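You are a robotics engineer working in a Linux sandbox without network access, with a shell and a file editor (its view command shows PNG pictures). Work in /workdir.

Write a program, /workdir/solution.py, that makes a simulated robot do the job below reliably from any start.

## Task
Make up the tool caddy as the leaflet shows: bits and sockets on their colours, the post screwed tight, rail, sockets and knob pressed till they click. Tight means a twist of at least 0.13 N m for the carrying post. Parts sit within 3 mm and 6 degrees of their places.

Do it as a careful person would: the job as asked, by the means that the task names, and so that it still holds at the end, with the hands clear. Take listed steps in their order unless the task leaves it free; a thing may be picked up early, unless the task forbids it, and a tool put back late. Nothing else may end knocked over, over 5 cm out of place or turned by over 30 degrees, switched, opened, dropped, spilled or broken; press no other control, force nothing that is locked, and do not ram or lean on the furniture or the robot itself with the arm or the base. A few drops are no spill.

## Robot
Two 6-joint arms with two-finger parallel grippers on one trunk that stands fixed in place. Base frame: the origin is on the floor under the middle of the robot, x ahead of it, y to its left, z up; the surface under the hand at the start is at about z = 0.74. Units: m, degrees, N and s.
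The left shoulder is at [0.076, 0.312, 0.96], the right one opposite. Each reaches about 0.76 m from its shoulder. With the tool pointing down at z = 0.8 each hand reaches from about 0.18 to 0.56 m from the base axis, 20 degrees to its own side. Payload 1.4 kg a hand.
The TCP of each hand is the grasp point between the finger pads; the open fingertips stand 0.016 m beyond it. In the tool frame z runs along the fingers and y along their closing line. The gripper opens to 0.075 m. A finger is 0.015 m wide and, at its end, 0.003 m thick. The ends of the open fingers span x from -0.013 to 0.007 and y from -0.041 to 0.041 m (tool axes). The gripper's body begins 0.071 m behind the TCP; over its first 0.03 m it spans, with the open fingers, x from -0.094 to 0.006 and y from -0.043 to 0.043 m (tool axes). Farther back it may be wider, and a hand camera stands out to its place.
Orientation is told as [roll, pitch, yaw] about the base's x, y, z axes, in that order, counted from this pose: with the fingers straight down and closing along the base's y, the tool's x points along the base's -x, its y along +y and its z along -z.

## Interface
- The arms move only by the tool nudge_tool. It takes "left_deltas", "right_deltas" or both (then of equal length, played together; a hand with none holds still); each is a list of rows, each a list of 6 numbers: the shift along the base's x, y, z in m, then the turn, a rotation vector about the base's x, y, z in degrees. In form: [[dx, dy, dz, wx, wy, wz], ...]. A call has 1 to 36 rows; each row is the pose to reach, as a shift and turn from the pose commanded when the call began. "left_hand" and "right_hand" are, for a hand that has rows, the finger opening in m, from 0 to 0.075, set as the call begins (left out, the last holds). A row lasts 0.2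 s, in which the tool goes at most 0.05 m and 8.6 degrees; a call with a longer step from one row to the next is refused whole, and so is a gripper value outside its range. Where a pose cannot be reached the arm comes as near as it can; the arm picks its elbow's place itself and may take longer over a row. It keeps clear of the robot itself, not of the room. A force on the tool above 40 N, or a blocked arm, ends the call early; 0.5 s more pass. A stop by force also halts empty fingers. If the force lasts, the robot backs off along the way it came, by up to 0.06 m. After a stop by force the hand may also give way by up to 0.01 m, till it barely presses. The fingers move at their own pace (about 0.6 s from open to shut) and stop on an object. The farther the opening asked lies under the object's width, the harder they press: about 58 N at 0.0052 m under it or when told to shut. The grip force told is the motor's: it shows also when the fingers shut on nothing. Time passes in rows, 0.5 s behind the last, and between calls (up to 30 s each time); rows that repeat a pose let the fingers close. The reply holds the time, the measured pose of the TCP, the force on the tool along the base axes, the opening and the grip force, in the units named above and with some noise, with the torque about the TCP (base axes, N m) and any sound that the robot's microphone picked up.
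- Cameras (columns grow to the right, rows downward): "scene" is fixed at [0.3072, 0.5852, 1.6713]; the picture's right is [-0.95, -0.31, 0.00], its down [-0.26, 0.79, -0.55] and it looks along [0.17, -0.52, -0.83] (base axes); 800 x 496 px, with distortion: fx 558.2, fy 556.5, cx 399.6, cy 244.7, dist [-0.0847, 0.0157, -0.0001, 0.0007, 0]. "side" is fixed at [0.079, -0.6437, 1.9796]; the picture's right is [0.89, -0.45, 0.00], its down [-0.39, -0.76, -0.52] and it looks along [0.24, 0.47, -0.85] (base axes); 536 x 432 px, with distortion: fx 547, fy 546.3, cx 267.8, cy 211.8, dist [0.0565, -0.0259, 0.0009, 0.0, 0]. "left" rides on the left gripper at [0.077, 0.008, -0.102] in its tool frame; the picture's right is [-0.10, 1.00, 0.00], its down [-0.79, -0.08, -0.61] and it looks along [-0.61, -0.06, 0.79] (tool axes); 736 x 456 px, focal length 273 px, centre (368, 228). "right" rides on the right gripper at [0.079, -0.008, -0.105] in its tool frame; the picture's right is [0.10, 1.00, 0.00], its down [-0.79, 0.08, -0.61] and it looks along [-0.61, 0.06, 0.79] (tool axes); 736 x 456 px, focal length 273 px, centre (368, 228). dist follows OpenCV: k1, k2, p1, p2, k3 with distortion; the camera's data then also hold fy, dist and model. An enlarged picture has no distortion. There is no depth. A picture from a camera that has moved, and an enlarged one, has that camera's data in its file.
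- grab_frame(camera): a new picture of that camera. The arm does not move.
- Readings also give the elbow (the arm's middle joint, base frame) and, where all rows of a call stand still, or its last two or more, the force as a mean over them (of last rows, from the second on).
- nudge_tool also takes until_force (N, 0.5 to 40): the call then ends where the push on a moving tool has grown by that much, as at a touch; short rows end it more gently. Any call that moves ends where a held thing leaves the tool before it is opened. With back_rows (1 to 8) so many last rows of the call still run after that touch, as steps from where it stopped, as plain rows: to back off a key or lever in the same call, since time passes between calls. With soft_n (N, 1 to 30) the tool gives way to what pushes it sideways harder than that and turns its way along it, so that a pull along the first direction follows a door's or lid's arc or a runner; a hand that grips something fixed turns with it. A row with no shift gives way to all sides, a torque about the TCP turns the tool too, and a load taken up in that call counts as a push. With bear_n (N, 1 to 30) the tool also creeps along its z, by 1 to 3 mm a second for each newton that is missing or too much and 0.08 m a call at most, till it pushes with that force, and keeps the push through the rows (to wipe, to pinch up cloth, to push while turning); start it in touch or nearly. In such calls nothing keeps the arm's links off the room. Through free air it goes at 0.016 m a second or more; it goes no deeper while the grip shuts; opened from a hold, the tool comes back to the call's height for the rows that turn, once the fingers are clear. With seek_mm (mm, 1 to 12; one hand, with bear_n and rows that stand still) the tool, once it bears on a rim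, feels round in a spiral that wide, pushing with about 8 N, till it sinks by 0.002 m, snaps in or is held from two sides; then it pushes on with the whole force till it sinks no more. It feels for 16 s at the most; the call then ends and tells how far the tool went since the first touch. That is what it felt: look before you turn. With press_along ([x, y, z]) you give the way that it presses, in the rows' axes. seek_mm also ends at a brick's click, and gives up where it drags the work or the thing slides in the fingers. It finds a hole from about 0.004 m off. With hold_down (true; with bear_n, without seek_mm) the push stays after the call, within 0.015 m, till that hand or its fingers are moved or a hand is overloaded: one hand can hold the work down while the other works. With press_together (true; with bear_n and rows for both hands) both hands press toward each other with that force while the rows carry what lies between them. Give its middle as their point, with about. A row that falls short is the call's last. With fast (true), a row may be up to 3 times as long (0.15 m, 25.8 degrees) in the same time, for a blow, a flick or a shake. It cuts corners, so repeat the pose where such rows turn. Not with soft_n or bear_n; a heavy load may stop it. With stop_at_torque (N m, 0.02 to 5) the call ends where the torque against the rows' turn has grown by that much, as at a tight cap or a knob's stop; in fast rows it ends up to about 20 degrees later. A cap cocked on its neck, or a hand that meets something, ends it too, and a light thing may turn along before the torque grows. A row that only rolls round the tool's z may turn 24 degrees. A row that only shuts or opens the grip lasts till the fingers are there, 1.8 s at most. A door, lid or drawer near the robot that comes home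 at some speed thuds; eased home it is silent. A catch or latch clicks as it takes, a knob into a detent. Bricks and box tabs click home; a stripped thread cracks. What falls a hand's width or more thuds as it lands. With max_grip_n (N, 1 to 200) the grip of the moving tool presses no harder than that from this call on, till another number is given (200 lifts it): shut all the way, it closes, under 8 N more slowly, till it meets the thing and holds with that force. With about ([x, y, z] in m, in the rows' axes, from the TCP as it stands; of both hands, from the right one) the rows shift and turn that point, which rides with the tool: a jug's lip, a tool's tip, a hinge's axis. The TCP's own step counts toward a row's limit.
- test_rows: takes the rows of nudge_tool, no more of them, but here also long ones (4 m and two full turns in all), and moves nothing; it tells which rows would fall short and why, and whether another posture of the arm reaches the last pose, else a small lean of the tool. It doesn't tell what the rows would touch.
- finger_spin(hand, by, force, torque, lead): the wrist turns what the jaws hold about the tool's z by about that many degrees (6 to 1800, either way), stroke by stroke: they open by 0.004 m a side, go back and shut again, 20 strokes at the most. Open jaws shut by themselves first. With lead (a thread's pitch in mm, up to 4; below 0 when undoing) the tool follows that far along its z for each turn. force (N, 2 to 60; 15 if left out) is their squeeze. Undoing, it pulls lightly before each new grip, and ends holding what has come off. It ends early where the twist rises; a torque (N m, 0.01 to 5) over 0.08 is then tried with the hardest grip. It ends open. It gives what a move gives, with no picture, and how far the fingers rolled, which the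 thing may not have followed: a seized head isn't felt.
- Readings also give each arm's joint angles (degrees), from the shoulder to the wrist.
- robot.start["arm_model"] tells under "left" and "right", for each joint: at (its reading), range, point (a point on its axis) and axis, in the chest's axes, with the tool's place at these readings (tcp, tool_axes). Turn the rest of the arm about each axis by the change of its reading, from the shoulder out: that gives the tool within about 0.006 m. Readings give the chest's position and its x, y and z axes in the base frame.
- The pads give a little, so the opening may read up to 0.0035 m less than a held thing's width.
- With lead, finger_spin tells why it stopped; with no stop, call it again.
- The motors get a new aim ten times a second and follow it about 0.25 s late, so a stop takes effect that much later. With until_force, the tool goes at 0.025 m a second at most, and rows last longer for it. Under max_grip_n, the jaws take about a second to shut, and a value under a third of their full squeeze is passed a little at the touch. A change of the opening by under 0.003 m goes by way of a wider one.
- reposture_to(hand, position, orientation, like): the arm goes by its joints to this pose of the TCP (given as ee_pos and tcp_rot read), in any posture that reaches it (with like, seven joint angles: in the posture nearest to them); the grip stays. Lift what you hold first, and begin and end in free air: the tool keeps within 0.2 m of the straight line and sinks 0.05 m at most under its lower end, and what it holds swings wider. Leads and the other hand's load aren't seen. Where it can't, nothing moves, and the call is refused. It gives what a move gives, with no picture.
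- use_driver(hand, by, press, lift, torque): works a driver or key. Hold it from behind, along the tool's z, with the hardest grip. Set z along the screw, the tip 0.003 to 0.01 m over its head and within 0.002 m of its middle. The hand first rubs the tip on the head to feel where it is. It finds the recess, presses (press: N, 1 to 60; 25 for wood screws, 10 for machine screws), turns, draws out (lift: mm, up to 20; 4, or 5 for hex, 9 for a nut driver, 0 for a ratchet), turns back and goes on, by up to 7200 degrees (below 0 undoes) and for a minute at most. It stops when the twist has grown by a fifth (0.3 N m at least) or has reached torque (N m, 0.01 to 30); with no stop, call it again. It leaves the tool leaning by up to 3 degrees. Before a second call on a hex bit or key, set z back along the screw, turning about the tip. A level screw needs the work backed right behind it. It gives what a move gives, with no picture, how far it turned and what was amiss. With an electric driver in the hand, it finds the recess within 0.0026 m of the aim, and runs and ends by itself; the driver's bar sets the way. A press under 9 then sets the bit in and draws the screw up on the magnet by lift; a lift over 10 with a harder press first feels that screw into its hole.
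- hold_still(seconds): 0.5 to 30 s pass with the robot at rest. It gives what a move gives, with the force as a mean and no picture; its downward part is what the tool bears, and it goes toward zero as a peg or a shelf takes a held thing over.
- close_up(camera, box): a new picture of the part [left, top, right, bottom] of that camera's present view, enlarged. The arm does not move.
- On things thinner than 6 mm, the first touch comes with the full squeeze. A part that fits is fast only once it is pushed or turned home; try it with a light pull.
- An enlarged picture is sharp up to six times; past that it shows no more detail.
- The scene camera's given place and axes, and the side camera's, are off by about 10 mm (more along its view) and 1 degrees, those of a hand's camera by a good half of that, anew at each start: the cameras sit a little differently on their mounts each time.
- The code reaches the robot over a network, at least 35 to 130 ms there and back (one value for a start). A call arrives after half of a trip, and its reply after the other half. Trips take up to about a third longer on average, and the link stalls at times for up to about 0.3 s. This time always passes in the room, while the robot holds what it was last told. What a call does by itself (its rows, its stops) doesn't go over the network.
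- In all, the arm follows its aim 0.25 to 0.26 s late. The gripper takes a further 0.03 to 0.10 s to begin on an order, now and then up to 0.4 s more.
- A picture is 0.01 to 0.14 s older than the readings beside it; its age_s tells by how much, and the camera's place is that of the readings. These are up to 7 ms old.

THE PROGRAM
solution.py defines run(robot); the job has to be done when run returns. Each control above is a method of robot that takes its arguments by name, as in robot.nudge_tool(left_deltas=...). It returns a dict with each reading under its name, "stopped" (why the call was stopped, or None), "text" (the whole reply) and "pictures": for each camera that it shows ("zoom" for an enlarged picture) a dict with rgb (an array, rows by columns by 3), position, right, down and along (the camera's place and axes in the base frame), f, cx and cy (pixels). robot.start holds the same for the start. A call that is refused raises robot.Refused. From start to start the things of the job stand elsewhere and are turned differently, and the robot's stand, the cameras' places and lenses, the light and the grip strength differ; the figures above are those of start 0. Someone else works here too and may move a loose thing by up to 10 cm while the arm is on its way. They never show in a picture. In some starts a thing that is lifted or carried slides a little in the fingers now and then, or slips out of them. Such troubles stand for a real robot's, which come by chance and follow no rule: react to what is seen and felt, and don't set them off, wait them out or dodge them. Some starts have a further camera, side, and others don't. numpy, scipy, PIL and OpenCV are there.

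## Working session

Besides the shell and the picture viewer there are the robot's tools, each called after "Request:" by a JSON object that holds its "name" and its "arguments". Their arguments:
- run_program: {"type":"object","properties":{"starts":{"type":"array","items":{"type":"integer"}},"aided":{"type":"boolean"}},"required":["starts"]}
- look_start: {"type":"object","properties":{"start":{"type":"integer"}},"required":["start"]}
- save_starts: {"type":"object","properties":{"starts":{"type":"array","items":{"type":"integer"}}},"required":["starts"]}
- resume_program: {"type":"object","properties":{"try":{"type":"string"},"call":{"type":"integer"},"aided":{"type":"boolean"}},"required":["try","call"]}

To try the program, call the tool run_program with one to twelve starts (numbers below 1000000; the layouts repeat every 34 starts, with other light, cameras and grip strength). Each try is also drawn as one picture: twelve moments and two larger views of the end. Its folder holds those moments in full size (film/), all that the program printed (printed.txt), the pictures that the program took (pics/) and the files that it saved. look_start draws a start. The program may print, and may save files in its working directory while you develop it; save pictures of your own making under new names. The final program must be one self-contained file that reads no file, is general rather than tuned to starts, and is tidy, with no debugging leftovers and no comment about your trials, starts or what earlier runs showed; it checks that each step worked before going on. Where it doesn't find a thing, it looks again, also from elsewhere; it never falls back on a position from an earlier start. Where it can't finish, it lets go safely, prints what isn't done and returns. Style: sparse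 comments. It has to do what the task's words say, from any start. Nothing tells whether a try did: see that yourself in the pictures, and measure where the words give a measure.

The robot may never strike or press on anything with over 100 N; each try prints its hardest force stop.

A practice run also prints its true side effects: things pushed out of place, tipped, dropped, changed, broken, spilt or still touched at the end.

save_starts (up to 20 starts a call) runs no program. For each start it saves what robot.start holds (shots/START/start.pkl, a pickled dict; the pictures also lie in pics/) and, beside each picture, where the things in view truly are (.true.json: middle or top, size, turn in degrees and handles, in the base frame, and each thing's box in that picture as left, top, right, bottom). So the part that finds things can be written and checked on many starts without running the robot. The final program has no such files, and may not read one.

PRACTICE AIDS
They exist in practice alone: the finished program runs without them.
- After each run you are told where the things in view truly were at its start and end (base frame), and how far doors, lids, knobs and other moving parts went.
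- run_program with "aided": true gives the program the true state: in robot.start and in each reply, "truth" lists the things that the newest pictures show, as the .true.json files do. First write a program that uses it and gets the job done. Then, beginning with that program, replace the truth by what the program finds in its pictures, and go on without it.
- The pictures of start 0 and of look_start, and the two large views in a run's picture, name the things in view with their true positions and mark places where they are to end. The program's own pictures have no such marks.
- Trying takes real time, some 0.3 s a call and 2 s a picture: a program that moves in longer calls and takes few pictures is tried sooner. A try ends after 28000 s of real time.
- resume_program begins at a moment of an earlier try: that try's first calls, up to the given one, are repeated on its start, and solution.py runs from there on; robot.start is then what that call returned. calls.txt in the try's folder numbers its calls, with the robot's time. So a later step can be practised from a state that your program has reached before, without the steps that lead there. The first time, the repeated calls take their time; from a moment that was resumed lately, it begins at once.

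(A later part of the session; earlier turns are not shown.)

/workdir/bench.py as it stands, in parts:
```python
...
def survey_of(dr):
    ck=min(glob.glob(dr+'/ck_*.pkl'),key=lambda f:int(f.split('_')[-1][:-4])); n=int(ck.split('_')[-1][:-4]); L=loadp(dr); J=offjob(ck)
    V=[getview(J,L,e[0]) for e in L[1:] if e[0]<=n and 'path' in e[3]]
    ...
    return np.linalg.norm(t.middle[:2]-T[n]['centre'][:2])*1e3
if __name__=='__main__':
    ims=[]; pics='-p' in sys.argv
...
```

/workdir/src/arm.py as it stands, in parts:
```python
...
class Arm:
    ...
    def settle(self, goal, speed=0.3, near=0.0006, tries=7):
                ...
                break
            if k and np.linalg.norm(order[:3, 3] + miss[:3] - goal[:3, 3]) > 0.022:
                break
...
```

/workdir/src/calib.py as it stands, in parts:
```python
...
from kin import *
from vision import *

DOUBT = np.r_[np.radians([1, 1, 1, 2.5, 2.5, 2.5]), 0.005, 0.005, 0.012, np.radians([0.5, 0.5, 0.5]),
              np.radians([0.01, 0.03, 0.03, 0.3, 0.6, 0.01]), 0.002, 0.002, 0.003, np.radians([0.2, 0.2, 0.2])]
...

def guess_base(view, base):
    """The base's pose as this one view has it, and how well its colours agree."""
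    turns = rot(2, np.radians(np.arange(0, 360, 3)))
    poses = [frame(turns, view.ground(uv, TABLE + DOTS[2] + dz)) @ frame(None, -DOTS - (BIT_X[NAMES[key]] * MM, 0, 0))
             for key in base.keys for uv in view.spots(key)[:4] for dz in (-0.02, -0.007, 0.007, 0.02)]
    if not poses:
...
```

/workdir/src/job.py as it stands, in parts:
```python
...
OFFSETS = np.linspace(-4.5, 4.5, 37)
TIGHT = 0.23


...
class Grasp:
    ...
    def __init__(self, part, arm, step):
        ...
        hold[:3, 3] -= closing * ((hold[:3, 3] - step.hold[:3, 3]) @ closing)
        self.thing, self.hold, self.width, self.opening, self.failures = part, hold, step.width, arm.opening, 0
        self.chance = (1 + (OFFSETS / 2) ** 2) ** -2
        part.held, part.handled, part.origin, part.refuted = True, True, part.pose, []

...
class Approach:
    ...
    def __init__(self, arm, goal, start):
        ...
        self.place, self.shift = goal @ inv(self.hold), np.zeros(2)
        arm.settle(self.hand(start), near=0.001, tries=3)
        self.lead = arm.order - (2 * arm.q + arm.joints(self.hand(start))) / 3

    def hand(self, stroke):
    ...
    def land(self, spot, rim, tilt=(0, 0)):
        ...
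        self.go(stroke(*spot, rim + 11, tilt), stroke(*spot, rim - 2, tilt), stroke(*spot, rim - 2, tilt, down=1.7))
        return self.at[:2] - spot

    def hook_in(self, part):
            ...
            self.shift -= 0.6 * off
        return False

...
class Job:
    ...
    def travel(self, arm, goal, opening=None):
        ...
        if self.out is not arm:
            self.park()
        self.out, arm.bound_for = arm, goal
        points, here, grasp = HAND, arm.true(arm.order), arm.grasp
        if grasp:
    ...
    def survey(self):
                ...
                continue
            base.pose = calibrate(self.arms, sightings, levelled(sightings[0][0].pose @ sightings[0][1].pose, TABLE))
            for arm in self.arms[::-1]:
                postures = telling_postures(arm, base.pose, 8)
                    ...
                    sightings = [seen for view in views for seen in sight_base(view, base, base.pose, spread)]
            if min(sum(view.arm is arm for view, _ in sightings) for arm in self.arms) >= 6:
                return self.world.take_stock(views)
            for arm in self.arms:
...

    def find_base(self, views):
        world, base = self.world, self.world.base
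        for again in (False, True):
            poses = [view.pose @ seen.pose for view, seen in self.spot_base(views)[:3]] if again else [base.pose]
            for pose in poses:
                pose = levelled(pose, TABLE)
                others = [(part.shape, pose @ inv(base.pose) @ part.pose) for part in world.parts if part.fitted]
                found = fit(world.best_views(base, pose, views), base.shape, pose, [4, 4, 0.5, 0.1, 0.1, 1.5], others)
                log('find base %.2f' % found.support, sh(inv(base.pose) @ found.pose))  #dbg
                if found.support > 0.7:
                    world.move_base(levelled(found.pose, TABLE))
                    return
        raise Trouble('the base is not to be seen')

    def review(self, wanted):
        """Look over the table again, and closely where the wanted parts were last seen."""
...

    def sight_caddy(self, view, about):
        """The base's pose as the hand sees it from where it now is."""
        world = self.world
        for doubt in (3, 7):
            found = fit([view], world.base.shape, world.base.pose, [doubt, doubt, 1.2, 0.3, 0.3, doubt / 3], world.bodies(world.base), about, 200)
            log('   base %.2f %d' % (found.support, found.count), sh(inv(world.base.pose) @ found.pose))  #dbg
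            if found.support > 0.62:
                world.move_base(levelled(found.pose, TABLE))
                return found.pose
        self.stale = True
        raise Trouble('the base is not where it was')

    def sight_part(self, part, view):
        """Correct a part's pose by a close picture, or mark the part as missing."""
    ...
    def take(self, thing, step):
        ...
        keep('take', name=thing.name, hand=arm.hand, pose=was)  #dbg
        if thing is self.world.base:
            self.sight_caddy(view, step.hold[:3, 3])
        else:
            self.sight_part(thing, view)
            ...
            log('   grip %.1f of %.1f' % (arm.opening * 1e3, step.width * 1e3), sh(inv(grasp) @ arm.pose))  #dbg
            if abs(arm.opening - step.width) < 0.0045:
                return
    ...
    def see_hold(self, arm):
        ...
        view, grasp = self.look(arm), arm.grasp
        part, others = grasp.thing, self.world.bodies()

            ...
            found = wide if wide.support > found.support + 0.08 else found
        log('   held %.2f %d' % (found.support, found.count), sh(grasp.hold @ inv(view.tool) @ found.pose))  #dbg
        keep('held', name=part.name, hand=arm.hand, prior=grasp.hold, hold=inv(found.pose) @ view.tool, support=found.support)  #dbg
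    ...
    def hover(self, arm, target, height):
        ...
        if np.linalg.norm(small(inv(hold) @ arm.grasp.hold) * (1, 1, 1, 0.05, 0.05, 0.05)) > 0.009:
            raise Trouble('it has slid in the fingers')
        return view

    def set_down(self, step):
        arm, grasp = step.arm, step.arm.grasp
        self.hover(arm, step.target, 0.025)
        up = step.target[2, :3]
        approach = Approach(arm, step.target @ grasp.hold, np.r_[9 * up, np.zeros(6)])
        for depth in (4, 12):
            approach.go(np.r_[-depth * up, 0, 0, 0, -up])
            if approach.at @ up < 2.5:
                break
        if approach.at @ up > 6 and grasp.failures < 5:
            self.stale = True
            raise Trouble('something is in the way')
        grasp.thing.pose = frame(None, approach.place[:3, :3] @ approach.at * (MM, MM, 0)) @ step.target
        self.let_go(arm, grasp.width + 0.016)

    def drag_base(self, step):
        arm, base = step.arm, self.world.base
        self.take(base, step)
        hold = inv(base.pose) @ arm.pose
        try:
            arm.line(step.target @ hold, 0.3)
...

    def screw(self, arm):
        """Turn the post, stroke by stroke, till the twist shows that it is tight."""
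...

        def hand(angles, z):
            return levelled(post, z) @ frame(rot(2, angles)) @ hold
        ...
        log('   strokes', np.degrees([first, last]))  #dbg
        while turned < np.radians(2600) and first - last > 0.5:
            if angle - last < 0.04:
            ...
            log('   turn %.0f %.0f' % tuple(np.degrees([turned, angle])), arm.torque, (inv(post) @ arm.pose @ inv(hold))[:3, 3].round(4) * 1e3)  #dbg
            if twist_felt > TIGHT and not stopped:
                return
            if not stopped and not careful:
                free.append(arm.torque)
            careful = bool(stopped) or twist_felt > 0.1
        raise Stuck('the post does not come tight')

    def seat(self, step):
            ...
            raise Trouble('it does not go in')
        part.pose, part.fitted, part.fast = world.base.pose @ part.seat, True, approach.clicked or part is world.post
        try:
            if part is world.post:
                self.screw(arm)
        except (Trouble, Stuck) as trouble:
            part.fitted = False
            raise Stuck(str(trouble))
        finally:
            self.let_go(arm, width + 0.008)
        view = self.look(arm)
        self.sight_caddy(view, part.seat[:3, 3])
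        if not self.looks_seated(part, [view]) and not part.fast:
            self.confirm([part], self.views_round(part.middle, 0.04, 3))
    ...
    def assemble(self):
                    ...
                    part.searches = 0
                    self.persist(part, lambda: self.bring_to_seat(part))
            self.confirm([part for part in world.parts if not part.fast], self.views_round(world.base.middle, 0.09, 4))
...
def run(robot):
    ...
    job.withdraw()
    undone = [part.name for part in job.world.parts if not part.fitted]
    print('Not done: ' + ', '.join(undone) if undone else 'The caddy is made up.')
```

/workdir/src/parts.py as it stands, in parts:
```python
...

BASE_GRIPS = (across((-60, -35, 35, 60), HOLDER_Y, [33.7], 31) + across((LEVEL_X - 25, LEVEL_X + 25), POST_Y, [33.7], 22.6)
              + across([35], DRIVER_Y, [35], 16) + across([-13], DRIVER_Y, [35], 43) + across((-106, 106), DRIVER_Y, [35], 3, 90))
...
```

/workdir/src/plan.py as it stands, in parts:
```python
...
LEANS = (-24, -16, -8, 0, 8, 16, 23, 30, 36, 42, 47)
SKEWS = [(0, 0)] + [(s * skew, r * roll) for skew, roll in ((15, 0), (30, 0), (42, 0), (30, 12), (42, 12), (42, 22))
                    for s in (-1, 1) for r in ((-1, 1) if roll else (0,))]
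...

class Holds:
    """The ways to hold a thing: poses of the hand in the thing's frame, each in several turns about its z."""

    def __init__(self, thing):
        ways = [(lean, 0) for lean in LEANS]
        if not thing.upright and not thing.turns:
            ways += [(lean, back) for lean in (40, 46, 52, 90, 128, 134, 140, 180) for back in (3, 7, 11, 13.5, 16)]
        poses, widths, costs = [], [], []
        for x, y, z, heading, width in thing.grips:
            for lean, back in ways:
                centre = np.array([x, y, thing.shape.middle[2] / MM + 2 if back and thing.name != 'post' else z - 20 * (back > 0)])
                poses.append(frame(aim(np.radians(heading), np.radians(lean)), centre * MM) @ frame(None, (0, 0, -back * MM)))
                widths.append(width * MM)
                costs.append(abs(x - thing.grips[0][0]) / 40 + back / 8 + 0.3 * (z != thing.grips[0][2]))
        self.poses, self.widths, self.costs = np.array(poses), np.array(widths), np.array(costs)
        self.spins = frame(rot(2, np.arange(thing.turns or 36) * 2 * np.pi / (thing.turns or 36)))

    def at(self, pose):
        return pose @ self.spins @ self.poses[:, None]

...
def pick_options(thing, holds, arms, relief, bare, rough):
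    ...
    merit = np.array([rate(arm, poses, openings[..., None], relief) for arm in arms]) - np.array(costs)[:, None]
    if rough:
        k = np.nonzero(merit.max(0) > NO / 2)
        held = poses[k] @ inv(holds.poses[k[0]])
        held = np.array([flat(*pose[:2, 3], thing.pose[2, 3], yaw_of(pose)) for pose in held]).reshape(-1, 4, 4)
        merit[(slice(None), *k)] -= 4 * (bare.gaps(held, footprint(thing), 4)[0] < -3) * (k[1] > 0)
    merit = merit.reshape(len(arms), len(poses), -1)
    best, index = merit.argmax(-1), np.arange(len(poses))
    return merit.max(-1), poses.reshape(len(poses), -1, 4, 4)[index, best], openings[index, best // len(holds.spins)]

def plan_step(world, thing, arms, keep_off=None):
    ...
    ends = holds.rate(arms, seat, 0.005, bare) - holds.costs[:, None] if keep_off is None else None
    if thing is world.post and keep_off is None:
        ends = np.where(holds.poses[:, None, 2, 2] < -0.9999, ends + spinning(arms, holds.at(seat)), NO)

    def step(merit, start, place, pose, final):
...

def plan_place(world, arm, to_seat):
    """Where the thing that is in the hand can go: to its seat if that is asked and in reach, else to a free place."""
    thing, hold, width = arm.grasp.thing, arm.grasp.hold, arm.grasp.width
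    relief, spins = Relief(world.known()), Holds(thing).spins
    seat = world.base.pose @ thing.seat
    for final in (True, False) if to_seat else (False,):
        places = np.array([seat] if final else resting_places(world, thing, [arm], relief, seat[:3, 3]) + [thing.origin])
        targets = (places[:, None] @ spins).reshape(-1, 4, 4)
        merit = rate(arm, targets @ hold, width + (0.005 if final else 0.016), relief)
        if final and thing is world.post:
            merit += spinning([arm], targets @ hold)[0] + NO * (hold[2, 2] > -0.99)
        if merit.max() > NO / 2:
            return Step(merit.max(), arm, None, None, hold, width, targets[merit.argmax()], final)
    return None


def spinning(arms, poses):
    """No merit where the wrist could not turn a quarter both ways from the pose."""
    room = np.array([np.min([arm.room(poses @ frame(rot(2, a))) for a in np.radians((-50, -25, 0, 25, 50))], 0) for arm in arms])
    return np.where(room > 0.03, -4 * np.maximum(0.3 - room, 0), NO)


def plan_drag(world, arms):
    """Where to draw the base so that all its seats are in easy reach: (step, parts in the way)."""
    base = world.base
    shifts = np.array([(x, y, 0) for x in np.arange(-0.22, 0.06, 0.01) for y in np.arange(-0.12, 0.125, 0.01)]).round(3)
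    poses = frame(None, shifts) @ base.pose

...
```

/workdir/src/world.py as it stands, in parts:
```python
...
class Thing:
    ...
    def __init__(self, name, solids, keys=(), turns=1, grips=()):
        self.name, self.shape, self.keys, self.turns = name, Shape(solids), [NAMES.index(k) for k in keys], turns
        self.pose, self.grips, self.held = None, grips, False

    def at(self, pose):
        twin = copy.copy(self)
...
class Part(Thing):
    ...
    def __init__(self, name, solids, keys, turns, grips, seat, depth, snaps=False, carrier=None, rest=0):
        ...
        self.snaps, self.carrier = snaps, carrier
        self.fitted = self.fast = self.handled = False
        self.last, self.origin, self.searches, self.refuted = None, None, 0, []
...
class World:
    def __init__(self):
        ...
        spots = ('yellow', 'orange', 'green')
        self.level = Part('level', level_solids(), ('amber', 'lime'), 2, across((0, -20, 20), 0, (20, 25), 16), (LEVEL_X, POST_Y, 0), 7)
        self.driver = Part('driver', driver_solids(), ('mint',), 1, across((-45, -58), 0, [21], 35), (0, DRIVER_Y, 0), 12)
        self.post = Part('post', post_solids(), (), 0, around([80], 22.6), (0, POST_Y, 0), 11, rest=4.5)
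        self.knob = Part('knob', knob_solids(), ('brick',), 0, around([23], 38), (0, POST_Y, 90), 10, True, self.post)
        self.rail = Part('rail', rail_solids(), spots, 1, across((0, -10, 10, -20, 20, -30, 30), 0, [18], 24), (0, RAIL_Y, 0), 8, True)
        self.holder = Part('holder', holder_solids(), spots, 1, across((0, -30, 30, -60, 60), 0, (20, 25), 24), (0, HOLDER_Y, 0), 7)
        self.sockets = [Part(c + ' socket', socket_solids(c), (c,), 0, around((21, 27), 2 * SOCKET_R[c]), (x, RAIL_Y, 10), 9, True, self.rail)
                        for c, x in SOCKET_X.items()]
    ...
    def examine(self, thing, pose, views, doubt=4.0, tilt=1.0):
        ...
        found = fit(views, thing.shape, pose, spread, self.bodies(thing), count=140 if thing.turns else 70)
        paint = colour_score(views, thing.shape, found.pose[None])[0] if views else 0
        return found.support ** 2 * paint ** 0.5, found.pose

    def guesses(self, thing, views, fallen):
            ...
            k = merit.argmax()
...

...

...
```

View /workdir/o.png

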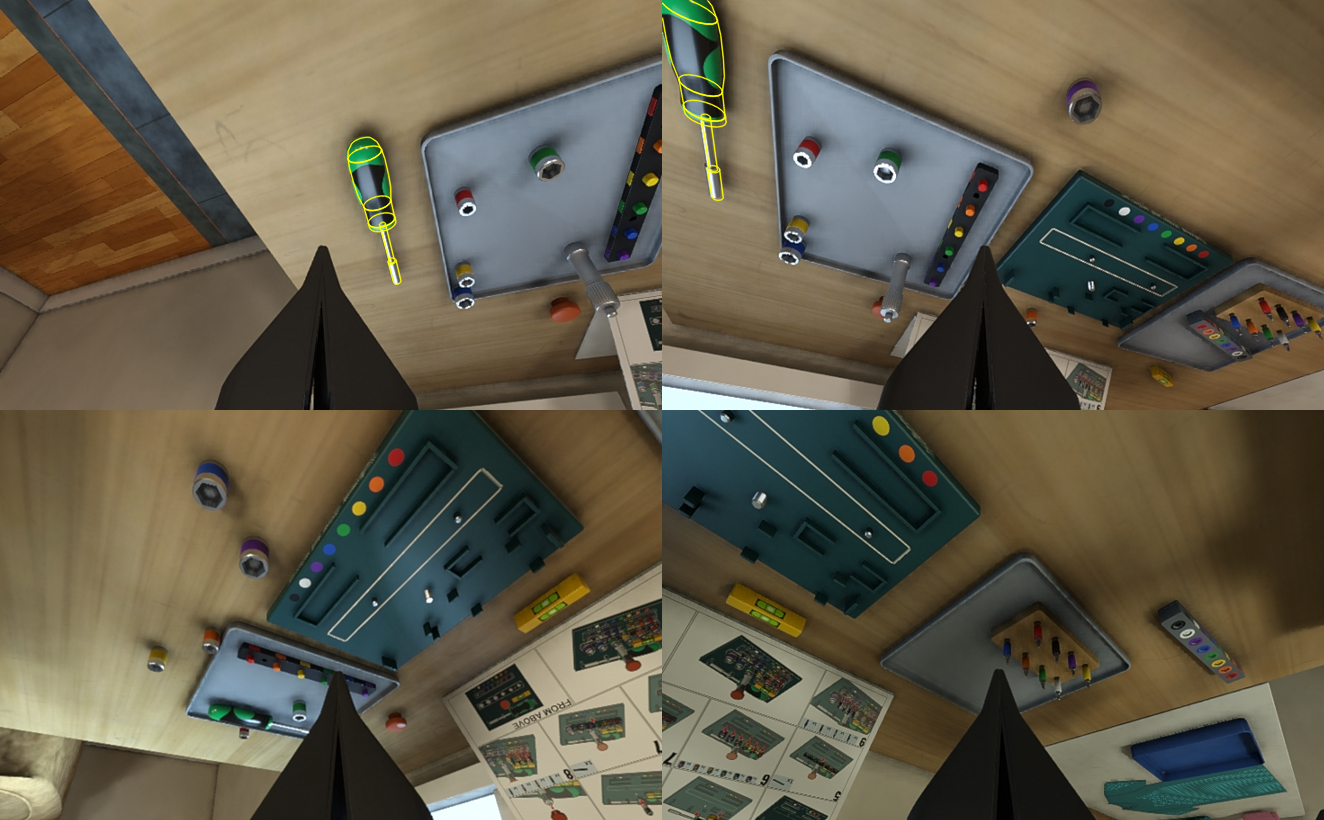

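```bash
cd /workdir && cat > t12.py <<'EOF'
from ov import *
def cases(runs):
    for dr in runs:
        L=loadp(dr); J=offjob(sorted(glob.glob(dr+'/ck_*.pkl'))[0])
        for n,tag,k in kept(dr):
            if tag=='held':
                yield dr[-1],n,getview(J,L,n),[p for p in J.world.parts if p.name==k['name']][0],k
if __name__=='__main__':
  for s,n,v,part,k in cases(['runs/026_start0','runs/026_start1','runs/026_start4']):
    if s=='1' and n in(213,240,267,301): continue
    hold=k['prior']; t0=time.time(); R=[]
    c=frame(None,(0,0,.008))
    for slide in (0,7,14,21):
        for pitch in (0,-10,10,-22,22,-35,35,-50,50):
            pose=raised(v.tool@c@frame(rot(1,np.radians(pitch)))@inv(c)@inv(hold),-slide*MM)
            f=fit([v],part.shape,pose,[2.5,.6,2.5,.4,4,.5*bool(part.turns)] if slide or pitch else [1.5,.6,1.2,.4,1.5,.5*bool(part.turns)],[],put(hold,(0,0,.008)))
            d=sh(inv(c)@inv(hold@inv(v.tool)@f.pose)@c) if 0 else sh(inv(frame(None,put(hold,(0,0,.008))))@hold@inv(v.tool)@f.pose@frame(None,put(hold,(0,0,.008))))
            R.append((f.support,colour_score([v],part.shape,f.pose[None])[0],f.count,d[[0,2,4]]))
    o='%s %d %s first %.2f p%.2f %s |'%(s,n,part.name,R[0][0],R[0][1],R[0][3]); shown=[]
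    for r in sorted(R,key=lambda r:-r[0]):
        if len(shown)<3 and all(abs(r[3]-x).max()>4 for x in shown): shown.append(r[3]); o+=' %.2f p%.2f n%d %s'%r
    print(re.sub(r'\s+',' ',o) if (re:=__import__('re')) else '','%.1fs'%(time.time()-t0))
EOF
OMP_NUM_THREADS=1 python3 t12.py
```

```text
0 118 level first 0.58 p0.21 [ 0.2 0.6 -0.3] | 0.62 p0.21 n109 [ 8.2 -6.4 11.4] 0.61 p0.27 n80 [ 1.5 1.5 31. ] 0.60 p0.21 n104 [-0.8 -4.1 20.2] 0.9s
0 175 level first 0.68 p0.14 [ 0.7 2.5 -2.6] | 0.68 p0.14 n134 [ 0.7 2.5 -2.6] 0.67 p0.24 n63 [ 0.7 2.9 32.4] 0.62 p0.21 n131 [1.3 0.3 4.8] 1.1s
1 90 level first 0.96 p0.44 [ 2.1 1.5 -0.9] | 0.96 p0.44 n151 [ 2.1 1.5 -0.9] 0.86 p0.44 n126 [ 5.1 -1.6 5.7] 0.79 p0.44 n116 [ 2.9 -1.7 20. ] 1.5s
1 114 driver first 0.79 p0.82 [-0.7 0.6 0.5] | 0.79 p0.82 n154 [-0.7 0.6 0.5] 0.59 p0.84 n156 [ -2.9 -10.4 3.1] 0.57 p0.84 n150 [-1.4 -8.3 -1.1] 1.4s
1 143 post first 0.86 p0.97 [1.1 0.9 0.1] | 0.86 p0.97 n171 [ 0.8 1.1 -0.1] 0.57 p0.97 n169 [ -3.2 4. -16.5] 0.54 p0.97 n174 [-0.4 -6.2 -2.3] 1.3s
1 163 post first 0.52 p0.79 [-0.8 -0.5 1.2] | 0.80 p0.93 n152 [ -0.1 -22. -1. ] 0.61 p0.82 n146 [ 0.5 -12.4 -0.9] 0.59 p0.73 n144 [ 4. -3.4 4.8] 1.7s
1 186 post first 0.44 p0.74 [0.6 0.4 0.2] | 0.78 p0.96 n154 [ -3.3 -22.8 4.2] 0.54 p0.89 n143 [ -3.6 -15.6 5.9] 0.52 p0.78 n116 [ 2.7 -7. -33.5] 1.6s
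1 386 post first 0.86 p0.85 [0.3 0.6 0.6] | 0.86 p0.85 n133 [0.3 0.6 0.6] 0.75 p0.87 n142 [-1.5 3.7 -3.9] 0.55 p0.84 n135 [ 1.5 -5. -5.8] 1.5s
4 94 level first 0.86 p0.51 [ 1.4 -2.4 -0.6] | 0.88 p0.51 n93 [ 1.6 -2.6 -0.7] 0.85 p0.38 n81 [ 0.7 0.6 -8.3] 0.83 p0.43 n159 [ 2.5 -16.7 22.2] 1.4s
4 113 orange socket first 0.86 p0.91 [ 0. -0.4 0. ] | 0.88 p0.92 n160 [ 0.3 -0.8 0.4] 0.84 p0.91 n166 [ 5.6 -9.5 2.7] 0.79 p0.53 n131 [ 2.2 2.6 -34.9] 1.6s
4 131 green socket first 0.88 p0.75 [-0.5 1.4 -0.7] | 0.89 p0.75 n176 [-0.8 1.8 -0.6] 0.82 p0.79 n178 [ 4. -6.4 1.7] 0.80 p0.48 n140 [ 2.1 3.2 -40.8] 1.8s
4 167 level first 0.93 p0.65 [-0.4 -0.4 -0.7] | 0.94 p0.66 n96 [-0.3 -0.7 -1.1] 0.89 p0.73 n97 [ 0.3 -4.3 10.8] 0.85 p0.68 n81 [ 2.5 -8.6 -12.6] 1.3s
4 188 driver first 0.83 p0.73 [-1.4 1.4 0.5] | 0.84 p0.74 n164 [-1.5 1.5 0.7] 0.52 p0.51 n166 [ -6.5 -1.7 -15.2] 0.52 p0.75 n169 [-2.1 -4.7 8.6] 1.6s
4 213 post first 0.69 p0.97 [-1. 0.9 0.7] | 0.69 p0.97 n181 [-1. 0.9 0.7] 0.58 p0.96 n169 [ -1.6 1.9 -10.8] 0.56 p0.97 n187 [ 1.8 -1.8 10.6] 1.5s
```

```bash
cd /workdir && python3 - <<'EOF'
def sub(path, pairs):
    s=open(path).read()
    for a,b in pairs:
        assert s.count(a)==1,(path,s.count(a),a[:60])
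        s=s.replace(a,b)
    open(path,'w').write(s)
def block(path,start,end,new):
    s=open(path).read(); i=s.index(start); j=s.index(end,i) if end else len(s)
    open(path,'w').write(s[:i]+new+s[j:])
open('ed.py','w').write('''def sub(path, pairs):
    path='/workdir/src/'+path; s=open(path).read()
    for a,b in pairs:
        assert s.count(a)==1,(path,s.count(a),a[:60])
        s=s.replace(a,b)
    open(path,'w').write(s)
def block(path,start,end,new):
    path='/workdir/src/'+path; s=open(path).read(); i=s.index(start); j=s.index(end,i) if end else len(s)
    open(path,'w').write(s[:i]+new+s[j:])
''')
EOF
python3 - <<'EOF'
import sys; sys.path.insert(0,'/workdir')
from ed import *
sub('world.py',[
("""                spot = put(rest, (own[own[:, 0] < -0.08] if thing is self.driver else own).mean(0)[None])[:, 0]
""","""                anchors = [(x * MM, 0, 0.02) for x in (-92, -78, -60, -3)] if thing is self.driver else [own.mean(0)]
                spots = put(rest, np.array(anchors)).swapaxes(0, 1)
                height = spots[0, 0, 2]
"""),
("self.floor(view.ground(uv, TABLE + 0.01 + spot[0, 2])) + spot[0, 2])","self.floor(view.ground(uv, TABLE + 0.01 + height)) + height)"),
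("poses += [frame(None, place - spot) @ rest for place in found]","poses += [frame(None, place - spot) @ rest for place in found for spot in spots]"),
("while len(tries) < 4 + 4 * fallen and","while len(tries) < 5 + 3 * fallen + 3 * (thing is self.driver) and"),
("return [part.carrier] + [self.block] * (part in self.bits)","return [part.carrier] * part.handled + [self.block] * (part in self.bits)"),
("""oblong(cold(), step, (0.128, 0.118), 0.014, range(-12, 13, 4))""","""oblong(cold(), step, (0.128, 0.118), 0.014, range(-16, 17, 4), 4, within((0.55, 0), (0.22, 0.5)))"""),
("3, (abs(cells(step) - (0.8, 0)) < (0.22, 0.36)).all(-1))","3, within((0.8, 0), (0.22, 0.36)))"),
("""        for tray in self.trays:
            merit""","""        def within(middle, half):
            return (abs(cells(step) - middle) < half).all(-1)

        for tray in self.trays:
            merit"""),
("""            part.fitted = part.handled and self.at_seat(part, part.pose)
""","""            part.fitted = part.handled and self.at_seat(part, part.pose)
        if self.leaflet.pose is not None:
            points = np.concatenate([put(inv(self.leaflet.pose) @ thing.pose, thing.shape.corners()) for thing in self.known(self.leaflet)])
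            overlap = points[abs(points[:, 1]) < 0.24, 0].max(initial=-1) + 0.02
            self.leaflet.pose = self.leaflet.pose @ frame(None, (np.clip(overlap, 0, 0.08), 0, 0))
"""),
("paint = colour_score(views, thing.shape, found.pose[None])[0] if views else 0","paint = 0.7 if thing is self.post else colour_score(views, thing.shape, found.pose[None])[0] if views else 0"),
("across((0, -20, 20), 0, (20, 25), 16)","across((0, -12, 12, -24, 24), 0, (20, 25, 31), 16)"),
("across((-45, -58), 0, [21], 35)","DRIVER_GRIPS"),
("across((0, -30, 30, -60, 60), 0, (20, 25), 24)","across((0, -20, 20, -40, 40), 0, (20, 25, 31), 24)"),
("""across((0, -10, 10, -20, 20, -30, 30), 0, [18], 24), (0, RAIL_Y""","""RAIL_GRIPS, (0, RAIL_Y"""),
("around((21, 27), 2 * SOCKET_R[c])","around((21, 27, 32), 2 * SOCKET_R[c])"),
("around([23], 38)","around((23, 31), 38)"),
])
sub('parts.py',[("BASE_GRIPS = (","""DRIVER_GRIPS = across((-45, -58, -70), 0, (21, 26, 31), 34.7) + across([-22], 0, (21, 26, 31), 27.8)
RAIL_GRIPS = across((0, -10, 10, -20, 20, -30, 30), 0, (18, 21), 24) + across((-18.2, 18.2), 0, [28], 8.8)
BASE_GRIPS = (""")])
EOF
sed -n 1,200p t7.py; cat truth.py
```

```text
# planner dry run over all layouts from the truth
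from off import *
from plan import *
TN={'level':'pocket level','driver':'bit driver','rail':'socket rail','holder':'bit holder'}
import pickle
A,V=getrun('runs/010_start1',0); arms=list(A.values())
def build(s):
    W=World(); T=truth(s); rng=np.random.default_rng(s); W.table=np.ones(cells(.004).shape[:2],bool)
    W.base.pose=tpose(T['caddy base'])
    for t in W.parts:
        n=TN.get(t.name,t.name.replace(' ',' ringed '))
        if n in T: t.pose=tpose(T[n],90*(t.name=='driver'))
    c=np.mean([b.pose[:3,3] for b in W.bits if b.pose is not None],0); W.block.pose=flat(c[0],c[1],.744,np.pi/2)
    W.trays[0].pose=flat(c[0]+.063,c[1]-.01,.74,0); W.trays[1].pose=flat(c[0]+.063,c[1]-.568,.74,0)
    W.post.pose=flat(c[0]+.135,c[1]-.535,.744,0)
    W.leaflet.pose=flat(max([.73]+[put(t.pose,t.shape.corners())[:,0].max()+.01 for t in W.known() if abs(t.middle[1]-c[1]+.29)<.21]),c[1]-.29,.74,0)
    for t in W.parts:
        while t.pose is None:
            p=np.r_[rng.uniform(.33,.72),rng.uniform(-.55,0),0]; R=Relief(W.known()); p[2]=W.floor(p[None])[0]
            if p[2]<.75 and np.hypot(p[0]-.06,p[1]+.3)<.66 and (R.under(p+footprint(t),8)==round((p[2]-.74)*1e3)).all(): t.pose=frame(None,p)
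    return W
def lean(T): return np.degrees(np.arccos(min(1,-T[2,2])))
def say(st): return '%s%.1f/%d%s'%(st.arm.hand[0],st.merit,lean(st.grasp),'' if st.final else '>')
if __name__=='__main__':
  for s in map(int,sys.argv[1:]):
    t0=time.time(); W=build(s); st,bl=plan_drag(W,arms); o='%d base %.2f %.2f %d'%(s,*W.base.pose[:2,3],np.degrees(yaw_of(W.base.pose)))
    if st:
        o+=' -> %.2f %.2f %s %s'%(*st.target[:2,3],say(st),[b.name for b in bl])
        for b in bl:
            off=Relief([type('T',(),dict(pose=p,shape=W.base.shape)) for p in between(W.base.pose,st.target,4)])
            s2=plan_step(W,b,arms,off); o+=' '+(say(s2) if s2 else 'NONE')
            if s2: b.pose=s2.target
        W.move_base(st.target)
    o+=' |'
    for t in W.parts:
        o+=' '+t.name[:3]+':'
        if t is W.post and '-v' in sys.argv: pass
        for k in range(4):
            st=plan_step(W,t,arms)
            if st is None: o+='NONE'; break
            o+=say(st); t.pose=st.target
            if st.final: break
        t.pose=W.base.pose@t.seat; t.fitted=True
    print(o,'%.0fs'%(time.time()-t0),flush=True)
import json, glob, pickle
def truth(s):
    T={}
    for f in glob.glob(f'/workdir/shots/{s}/pics/*.true.json'):
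        for t in json.load(open(f))['things']: T[t['name']]=t
    return T
def start(s): return pickle.load(open(f'/workdir/shots/{s}/start.pkl','rb'))
```

```bash
cd /workdir && python3 - <<'EOF'
from ed import *
sub('arm.py',[("goal[:3, 3]) > 0.022:","goal[:3, 3]) > 0.017:")])
sub('calib.py',[("def guess_base(view, base):\n","def guess_base(view, base, heights=(-0.02, -0.007, 0.007, 0.02)):\n"),
("for dz in (-0.02, -0.007, 0.007, 0.02)]","for dz in heights]")])
sub('world.py',[
("""            sure *= weight * 0.6 ** sum(np.linalg.norm((pose - other)[:3, 3]) < 0.012 for other in thing.refuted)
""","""            sure *= weight * 0.7 ** sum(np.linalg.norm((pose - other)[:3, 3]) < 0.012 for other in thing.refuted[1:])
            sure *= 1 if pose[2, 2] > 0.94 else 0.8
"""),
("and abs(off[2, 3]) < 0.0028 and","and -3.5 < off[2, 3] / MM < 3 + part.rest and"),
("""    def guesses(self, thing, views, fallen):""","""    def fit_base(self, view, about=None):
        \"\"\"The base in one view. Its long edges fit in wrong places too, so a weak fit is tried against rivals.\"\"\"
        base = self.base

        def attempt(pose, doubt):
            others = [(t.shape, pose @ inv(base.pose) @ t.pose if t.fitted else t.pose) for t in self.known(base, self.leaflet)]
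            return fit([view], base.shape, pose, [doubt, doubt, 1.2, 0.3, 0.3, doubt / 3], others, about, 200)

        found = attempt(base.pose, 3)
        if found.support < 0.85:
            log('   base first %.2f' % found.support)  #dbg
            merit, guess = guess_base(view, base, [0])
            rivals = [base.pose @ flat(x * MM, y * MM, 0, 0) for x in range(-22, 23, 11) for y in (-10, 0, 10)] + [guess] * (merit > 0.3)
            found = max([found] + [attempt(pose, 5) for pose in rivals], key=lambda f: f.support - 5 / (f.count + 1))
        return found

    def fit_held(self, view, part, hold):
        \"\"\"A part in the fingers, where it may have slid down or swung round.\"\"\"
        pad, others = frame(None, (0, 0, 0.008)), self.bodies()

        def attempt(drop, swing, spread):
            pose = raised(view.tool @ pad @ frame(rot(1, np.radians(swing))) @ inv(hold @ pad), -drop * MM)
            return fit([view], part.shape, pose, np.multiply(spread, [1] * 5 + [bool(part.turns)]), others, (hold @ pad)[:3, 3])

        found = attempt(0, 0, [1.5, 0.6, 1.2, 0.4, 1.5, 0.5])
        if found.support < 0.82:
            log('   held first %.2f' % found.support)  #dbg
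            rivals = [attempt(drop, swing, [2.5, 0.6, 2.5, 0.4, 4, 0.5]) for drop in (0, 7, 14, 21) for swing in (0, -10, 10, -22, 22, -36, 36, -52, 52)]
            best = max(rivals, key=lambda f: f.support - 6 / (f.count + 1))
            found = best if best.support > found.support + 0.1 else found
        return found

    def guesses(self, thing, views, fallen):"""),
("self.pose, self.grips, self.held = None, grips, False","self.pose, self.grips, self.held, self.fitted = None, grips, False, False"),
("self.fitted = self.fast = self.handled = False","self.fast = self.handled = False"),
("from vision import *\n","from vision import *\nfrom calib import *\n"),
])
block('plan.py','class Holds:','    def at(self, pose):','''class Holds:
    """The ways to hold a thing: poses of the hand in the thing's frame, each in several turns about its z."""

    def __init__(self, thing):
        x0, _, z0, _, width0 = thing.grips[0]
        ways = [(*grip, lean, 0) for grip in thing.grips for lean in LEANS]
        if not thing.upright and not thing.turns:
            waist = thing.shape.middle[2] / MM + 2 + 8 * (thing.name == 'post')
            ways += [(0, 0, waist, 0, width0, lean, back) for lean in (40, 46, 52, 90, 128, 134, 140, 180) for back in (3, 7, 11, 13.5, 16)]
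        else:
            ways += [(x, y, z0 + dz, heading, width, lean, 11) for x, y, z, heading, width in thing.grips if z == z0 and thing.name != 'base'
                     for dz in (-5, -1.5, 2) for lean in (44, 49, 54) if z0 + dz < thing.brim]
        x, y, z, heading, width, lean, back = np.array(ways).T
        self.poses = frame(aim(np.radians(heading), np.radians(lean)), np.c_[x, y, z] * MM) @ frame(None, back[:, None] * (0, 0, -MM))
        self.widths = width * MM
        self.costs = abs(x - x0) / 40 + back / 8 + 0.6 * (np.maximum(z - z0, 0) / 8) ** 1.5 + 3 * (width < width0 / 2) * (thing.name != 'base')
        self.spins = frame(rot(2, np.arange(thing.turns or 36) * 2 * np.pi / (thing.turns or 36)))

''')
sub('world.py',[("""        self.pose, self.grips, self.held, self.fitted""","""        self.brim = BRIMS.get(name, self.shape.hi[2] / MM) - 3
        self.pose, self.grips, self.held, self.fitted""")])
sub('parts.py',[("DRIVER_GRIPS =","BRIMS = {'rail': 16.5, 'driver': 20, 'knob': 25}\nDRIVER_GRIPS =")])
sub('plan.py',[
("SKEWS = [(0, 0)] + [","SKEWS = [(0, 0), (0, -12), (0, 12), (0, -22), (0, 22)] + ["),
("""    if rough:
        k = np.nonzero(merit.max(0) > NO / 2)
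""","""    k = np.nonzero(merit.max(0) > NO / 2)
    for width in np.unique(holds.widths[k[0]]):
        j = tuple(index[holds.widths[k[0]] == width] for index in k)
        swept = np.concatenate([apart(TIPS, width + more) for more in (0, 0.009, 0.018)[:2 + rough]])
        merit[(slice(None), *j)] += NO * (bare.gaps(poses[j], swept, 2)[0] < 0.8)
    if rough:
"""),
("""    if thing is world.post and keep_off is None:
        ends = np.where(holds.poses[:, None, 2, 2] < -0.9999, ends + spinning(arms, holds.at(seat)), NO)
""",""),
])
block('plan.py','def plan_place','def plan_drag','''def plan_place(world, arm, to_seat):
    """Where the thing in the hand can go: to its seat if that is asked, else to a free place, if need be on a slant."""
    thing, hold, width = arm.grasp.thing, arm.grasp.hold, arm.grasp.width
    relief, spins = Relief(world.known()), Holds(thing).spins
    seat = world.base.pose @ thing.seat
    places = np.array(resting_places(world, thing, [arm], relief, seat[:3, 3]) + [thing.origin])
    for final, slant in [(True, 0)] * to_seat + [(False, slant) for slant in (0, 20, -20, 40, -40, 65, -65, 90, -90)]:
        tilt = rot(1, np.radians(slant))
        targets = (seat if final else places[:, None]) @ spins @ frame(tilt, (0, 0, -(thing.shape.ends @ tilt[2]).min()))
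        targets = targets.reshape(-1, 4, 4)
        merit = rate(arm, targets @ hold, width + (0.005 if final else 0.016), relief)
        if merit.max() > NO / 2:
            return Step(merit.max(), arm, None, None, hold, width, targets[merit.argmax()], final)
    return None


def plan_screw(world, arms):
    """A grip on the post from straight above, from which the wrist can turn well both ways."""
    holds, k = Holds(world.post), LEANS.index(0)
    poses, width = holds.at(world.post.pose)[k], holds.widths[k]
    room = np.array([np.min([arm.room(poses @ frame(rot(2, a))) for a in np.radians((-50, -25, 0, 25, 50))], 0) for arm in arms])
    merit = np.array([rate(arm, poses, width + 0.016, Relief(world.known())) for arm in arms]) - 4 * np.maximum(0.3 - room, 0) + NO * (room < 0.03)
    a, spin = np.unravel_index(merit.argmax(), merit.shape)
    return Step(merit.max(), arms[a], poses[spin], width + 0.016, holds.poses[k], width, None, True) if merit.max() > NO / 2 else None


''')
sub('job.py',[
("""step.width, arm.opening, 0
        self.chance = (1 + (OFFSETS / 2) ** 2) ** -2
""","""step.width, arm.opening, 0
        self.chance, self.excess = CHANCE.copy(), 0
"""),
("TIGHT = 0.23\n","CHANCE = (1 + (OFFSETS / 2) ** 2) ** -2\nTIGHT = 0.23\n"),
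("""        arm.settle(self.hand(start), near=0.001, tries=3)
        self.lead = arm.order - (2 * arm.q + arm.joints(self.hand(start))) / 3
""","""        free = arm.settle(self.hand(start), near=0.001, tries=3) < 0.006
        self.lead = free * (arm.order - (2 * arm.q + arm.joints(self.hand(start))) / 3)
"""),
("""        return self.at[:2] - spot
""","""        if self.at[2] > rim + 6:
            self.arm.grasp.excess = self.at[2] - rim
            self.arm.grasp.failures += 1
            self.lift(self.at[2])
            raise Trouble('it lands too high')
        return self.at[:2] - spot
"""),
("""            base.pose = calibrate(self.arms, sightings, levelled(sightings[0][0].pose @ sightings[0][1].pose, TABLE))
""","""            base.pose = calibrate(self.arms, sightings, levelled(sightings[0][0].pose @ sightings[0][1].pose, TABLE))
"""),
("""            self.park()
            for spread in""","""            self.park()
            first = sightings
            for spread in"""),
("""            if min(sum(view.arm is arm for view, _ in sightings) for arm in self.arms) >= 6:
""","""            strays = sum(np.linalg.norm(put(view.pose @ seen.pose, DOTS) - put(base.pose, DOTS)) > 0.012 for view, seen in first)
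            log('strays', strays, len(first))  #dbg
            if strays < 4 and min(sum(view.arm is arm for view, _ in sightings) for arm in self.arms) >= 6:
"""),
("""            if abs(arm.opening - step.width) < 0.0045:""","""            if -0.004 < arm.opening - step.width < 0.0018:"""),
("""        if thing is self.world.base:
            self.sight_caddy(view, step.hold[:3, 3])
""","""        if thing is self.world.base or thing.fitted:
            self.sight_caddy(view, put(inv(self.world.base.pose), step.grasp[:3, 3]) * (1, 1, 0))
"""),
])
block('job.py','    def find_base(self, views):','    def review','''    def find_base(self, views):
        world, base = self.world, self.world.base
        found = Fit(base.pose)
        for view in world.best_views(base, base.pose, views, 3) + sorted(views, key=lambda view: -guess_base(view, base, [0])[0])[:2]:
            if found.support < 0.85:
                found = max(found, world.fit_base(view), key=lambda f: f.support - 10 / (f.count + 1))
        log('find base %.2f' % found.support, sh(inv(base.pose) @ found.pose))  #dbg
        if found.support < 0.65:
            raise Trouble('the base is not to be seen')
        world.move_base(levelled(found.pose, TABLE))

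''')
block('job.py','    def sight_caddy','    def sight_part','''    def sight_caddy(self, view, about):
        """The base's pose as the hand sees it from where it now is."""
        world, was, found = self.world, self.world.base.pose, self.world.fit_base(view, about)
        log('   base %.2f %d' % (found.support, found.count), sh(inv(was) @ found.pose))  #dbg
        if found.support < 0.68:
            self.stale = True
            raise Trouble('the base is not where it was')
        world.move_base(levelled(found.pose, TABLE))
        if np.linalg.norm(put(was, about) - put(found.pose, about)) > 0.012:
            raise Trouble('the base has shifted')
        return found.pose

''')
block('job.py','''        part, others = grasp.thing, self.world.bodies()''',"        log('   held %.2f %d'","""        part = grasp.thing
        found = self.world.fit_held(view, part, grasp.hold)
""")
sub('job.py',[("""            raise Trouble('it has slid in the fingers')""","""            arm.grasp.chance = CHANCE.copy()
            raise Trouble('it has slid in the fingers')""")])
block('job.py','    def set_down','    def drag_base','''    def set_down(self, step):
        """Lower the held part on to a place. Twice the same early touch means that it hangs low in the fingers."""
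        arm, grasp = step.arm, step.arm.grasp
        self.hover(arm, step.target, 0.035)
        up = step.target[2, :3]
        approach = Approach(arm, step.target @ grasp.hold, np.r_[(10 + grasp.excess) * up, np.zeros(6)])
        for height in np.arange(grasp.excess - 4, -13, -8):
            approach.go(np.r_[height * up, 0, 0, 0, -up])
            if approach.at @ up < 2.5 or approach.at @ up > height + 10:
                break
        early = approach.at @ up
        if early > 6 and abs(early - grasp.excess) > 7 and grasp.failures < 6:
            grasp.excess, self.stale = early, True
            raise Trouble('it touches too early')
        grasp.thing.pose = frame(None, approach.place[:3, :3] @ approach.at * (MM, MM, 0)) @ step.target
        self.let_go(arm, grasp.width + 0.016)
        if early > 6 or not grasp.thing.upright:
            grasp.thing.lose(grasp.thing.pose)

''')
block('job.py','    def screw(self, arm):','        def hand(angles, z):','''    def tighten(self):
        """One step towards having the post tight; tells whether it is."""
        post = self.world.post
        if not post.fitted:
            self.bring_to_seat(post)
        elif (step := plan_screw(self.world, self.arms)) is None:
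            self.draw_base_near()
        else:
            self.take(post, step)
            try:
                post.fast = self.screw(step.arm, step.hold, step.width + 0.012)
            finally:
                self.let_go(step.arm, step.opening)
            if not post.fast:
                post.lose(post.pose)
        return post.fast

    def screw(self, arm, hold, opening):
        """Turn the post, stroke by stroke, till the twist shows that it is tight."""
        post = levelled(arm.pose @ inv(hold))

''')
sub('job.py',[("""            if twist_felt > TIGHT and not stopped:
                return
""","""            if twist_felt > TIGHT and not stopped:
                return True
"""),("""        raise Stuck('the post does not come tight')""","        return False"),
("while turned < np.radians(2600) and first - last > 0.5:","while turned < np.radians(2200) and first - last > 0.5 and arm.opening > 0.016:"),
("""        part.pose, part.fitted, part.fast = world.base.pose @ part.seat, True, approach.clicked or part is world.post
        try:
            if part is world.post:
                self.screw(arm)
        except (Trouble, Stuck) as trouble:
            part.fitted = False
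            raise Stuck(str(trouble))
        finally:
            self.let_go(arm, width + 0.008)
""","""        part.pose, part.fitted, part.fast = world.base.pose @ part.seat, True, approach.clicked
        self.let_go(arm, width + 0.008)
"""),
("self.persist(part, lambda: self.bring_to_seat(part))","self.persist(part, self.tighten if part is world.post else lambda: self.bring_to_seat(part))"),
("""                except (Trouble, Stuck) as trouble:
                    print(trouble)
        try:
            self.park()
""","""                except (Trouble, Stuck) as trouble:
                    print(trouble)
        try:
            for arm in self.arms:
                if arm.grasp:
                    self.let_go(arm, arm.grasp.width + 0.016)
            self.park()
"""),
("""    undone = [part.name for part in job.world.parts if not part.fitted]""","""    undone = [part.name for part in job.world.parts if not (part.fast if part is job.world.post else part.fitted)]"""),
])
EOF
cat > t13.py <<'EOF'
# planner dry run on a surveyed world
from bench import *
def lean(T): return np.degrees(np.arccos(min(1,-T[2,2])))
def say(st): return '%s%.1f/%d%s'%(st.arm.hand[0],st.merit,lean(st.grasp),'' if st.final else '>')
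def first_ck(dr): return min(glob.glob(dr+'/ck_*.pkl'),key=lambda f:int(f.split('_')[-1][:-4]))
def dry(dr):
    J=offjob(first_ck(dr)); W,arms=J.world,J.arms; t0=time.time(); st,bl=plan_drag(W,arms); o='%s(%d)'%(dr[-3:],int(dr.split('start')[-1])%34)
    if st:
        o+=' drag %s %s'%((st.target-W.base.pose)[:2,3].round(2),say(st))
        for b in bl:
            s2=plan_step(W,b,arms,Relief([W.base.at(p) for p in between(W.base.pose,st.target,4)])); o+=' '+b.name[:3]+(say(s2) if s2 else 'NONE')
            if s2: b.pose=s2.target
        W.move_base(st.target)
    o+=' |'
    for t in W.parts:
        if t.pose is None: o+=' '+t.name[:3]+':LOST'; t.pose=W.base.pose@t.seat; t.fitted=True; continue
        r=min(np.hypot(t.middle[0]-.06,t.middle[1]-y) for y in (.3,-.3)); p=''
        for k in range(4):
            st=plan_step(W,t,arms)
            if st is None: p+='NONE(%.3f)'%r; break
            p+=say(st); t.pose=st.target
            if st.final: break
        if not(st and k==0 and st.merit>-3): o+=' '+t.name[:3]+':'+p
        t.pose=W.base.pose@t.seat; t.fitted=True
        if t is W.post: s2=plan_screw(W,arms); o+=' screw:'+(say(s2) if s2 else 'NONE')
    print(o,'%.0fs'%(time.time()-t0),flush=True)
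if __name__=='__main__':
    for dr in sys.argv[1:]: dry(dr)
EOF
export OMP_NUM_THREADS=1; (python3 t13.py runs/027_start10[2-5] > a.out 2>&1 &) ; python3 t13.py runs/027_start10[6-9]; sleep 5; cat a.out
```

```text
106(4) drag [-0.14  0.07] l-0.5/7> levl-3.9/22> oral-2.9/0> grer-2.9/0> | screw:l-1.3/0 rai:NONE(0.466) yel:r-5.4/48 bla:l-3.4/29 27s
107(5) drag [-0.13 -0.02] r-0.7/7> yell-2.9/0> grer-2.9/0> | dri:r-4.3/0>r-1.7/22 screw:r-2.1/0 rai:r-5.8/7>r-2.2/15 ora:NONE(0.689) blu:r-4.5/47 pur:r-5.3/49 hol:l-9.1/25>r-0.9/0 33s
108(6) drag [0.04 0.  ] l-0.8/7> | lev:l-5.9/12>l-1.0/7 screw:r-1.3/0 rai:r-5.1/7>r-1.8/7 gre:r-5.5/44 pur:r-3.0/30 bla:l-3.9/7>r-1.1/7 22s
109(7) drag [-0.07 -0.02] r-0.6/0> purr-2.9/0> | lev:NONE(0.681) screw:r-2.1/0 kno:r-4.1/46 rai:r-5.4/0>r-1.6/15 26s
102(0) drag [-0.07  0.02] l-0.6/0> | lev:l-10.0/46>l-0.8/7 dri:LOST screw:l-2.3/0 kno:r-4.4/47 rai:r-5.6/7>l-2.3/7 ora:r-4.3/46 21s
103(1) drag [-0.1   0.03] r-0.5/0> | lev:l-6.0/45 dri:r-3.4/8 screw:r-0.8/0 kno:r-4.2/46 rai:r-5.4/0>r-1.8/7 ora:r-3.0/29 yel:r-6.1/49 blu:r-5.0/47 pur:r-4.7/43 hol:l-11.0/48>l-1.1/7 25s
104(2) drag [-0.09  0.01] r-0.7/0> rair-2.6/0> orar-2.9/0> | lev:l-9.9/47>r-0.7/7 screw:r-1.4/0 red:r-4.5/46 yel:r-6.6/48 blu:r-3.8/47 bla:r-3.0/36 28s
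105(3) drag [-0.04  0.  ] r-0.9/0> | lev:l-3.7/35 screw:r-2.1/0 kno:r-3.6/41 rai:NONE(0.655) hol:l-5.7/12>l-1.5/7 27s
```

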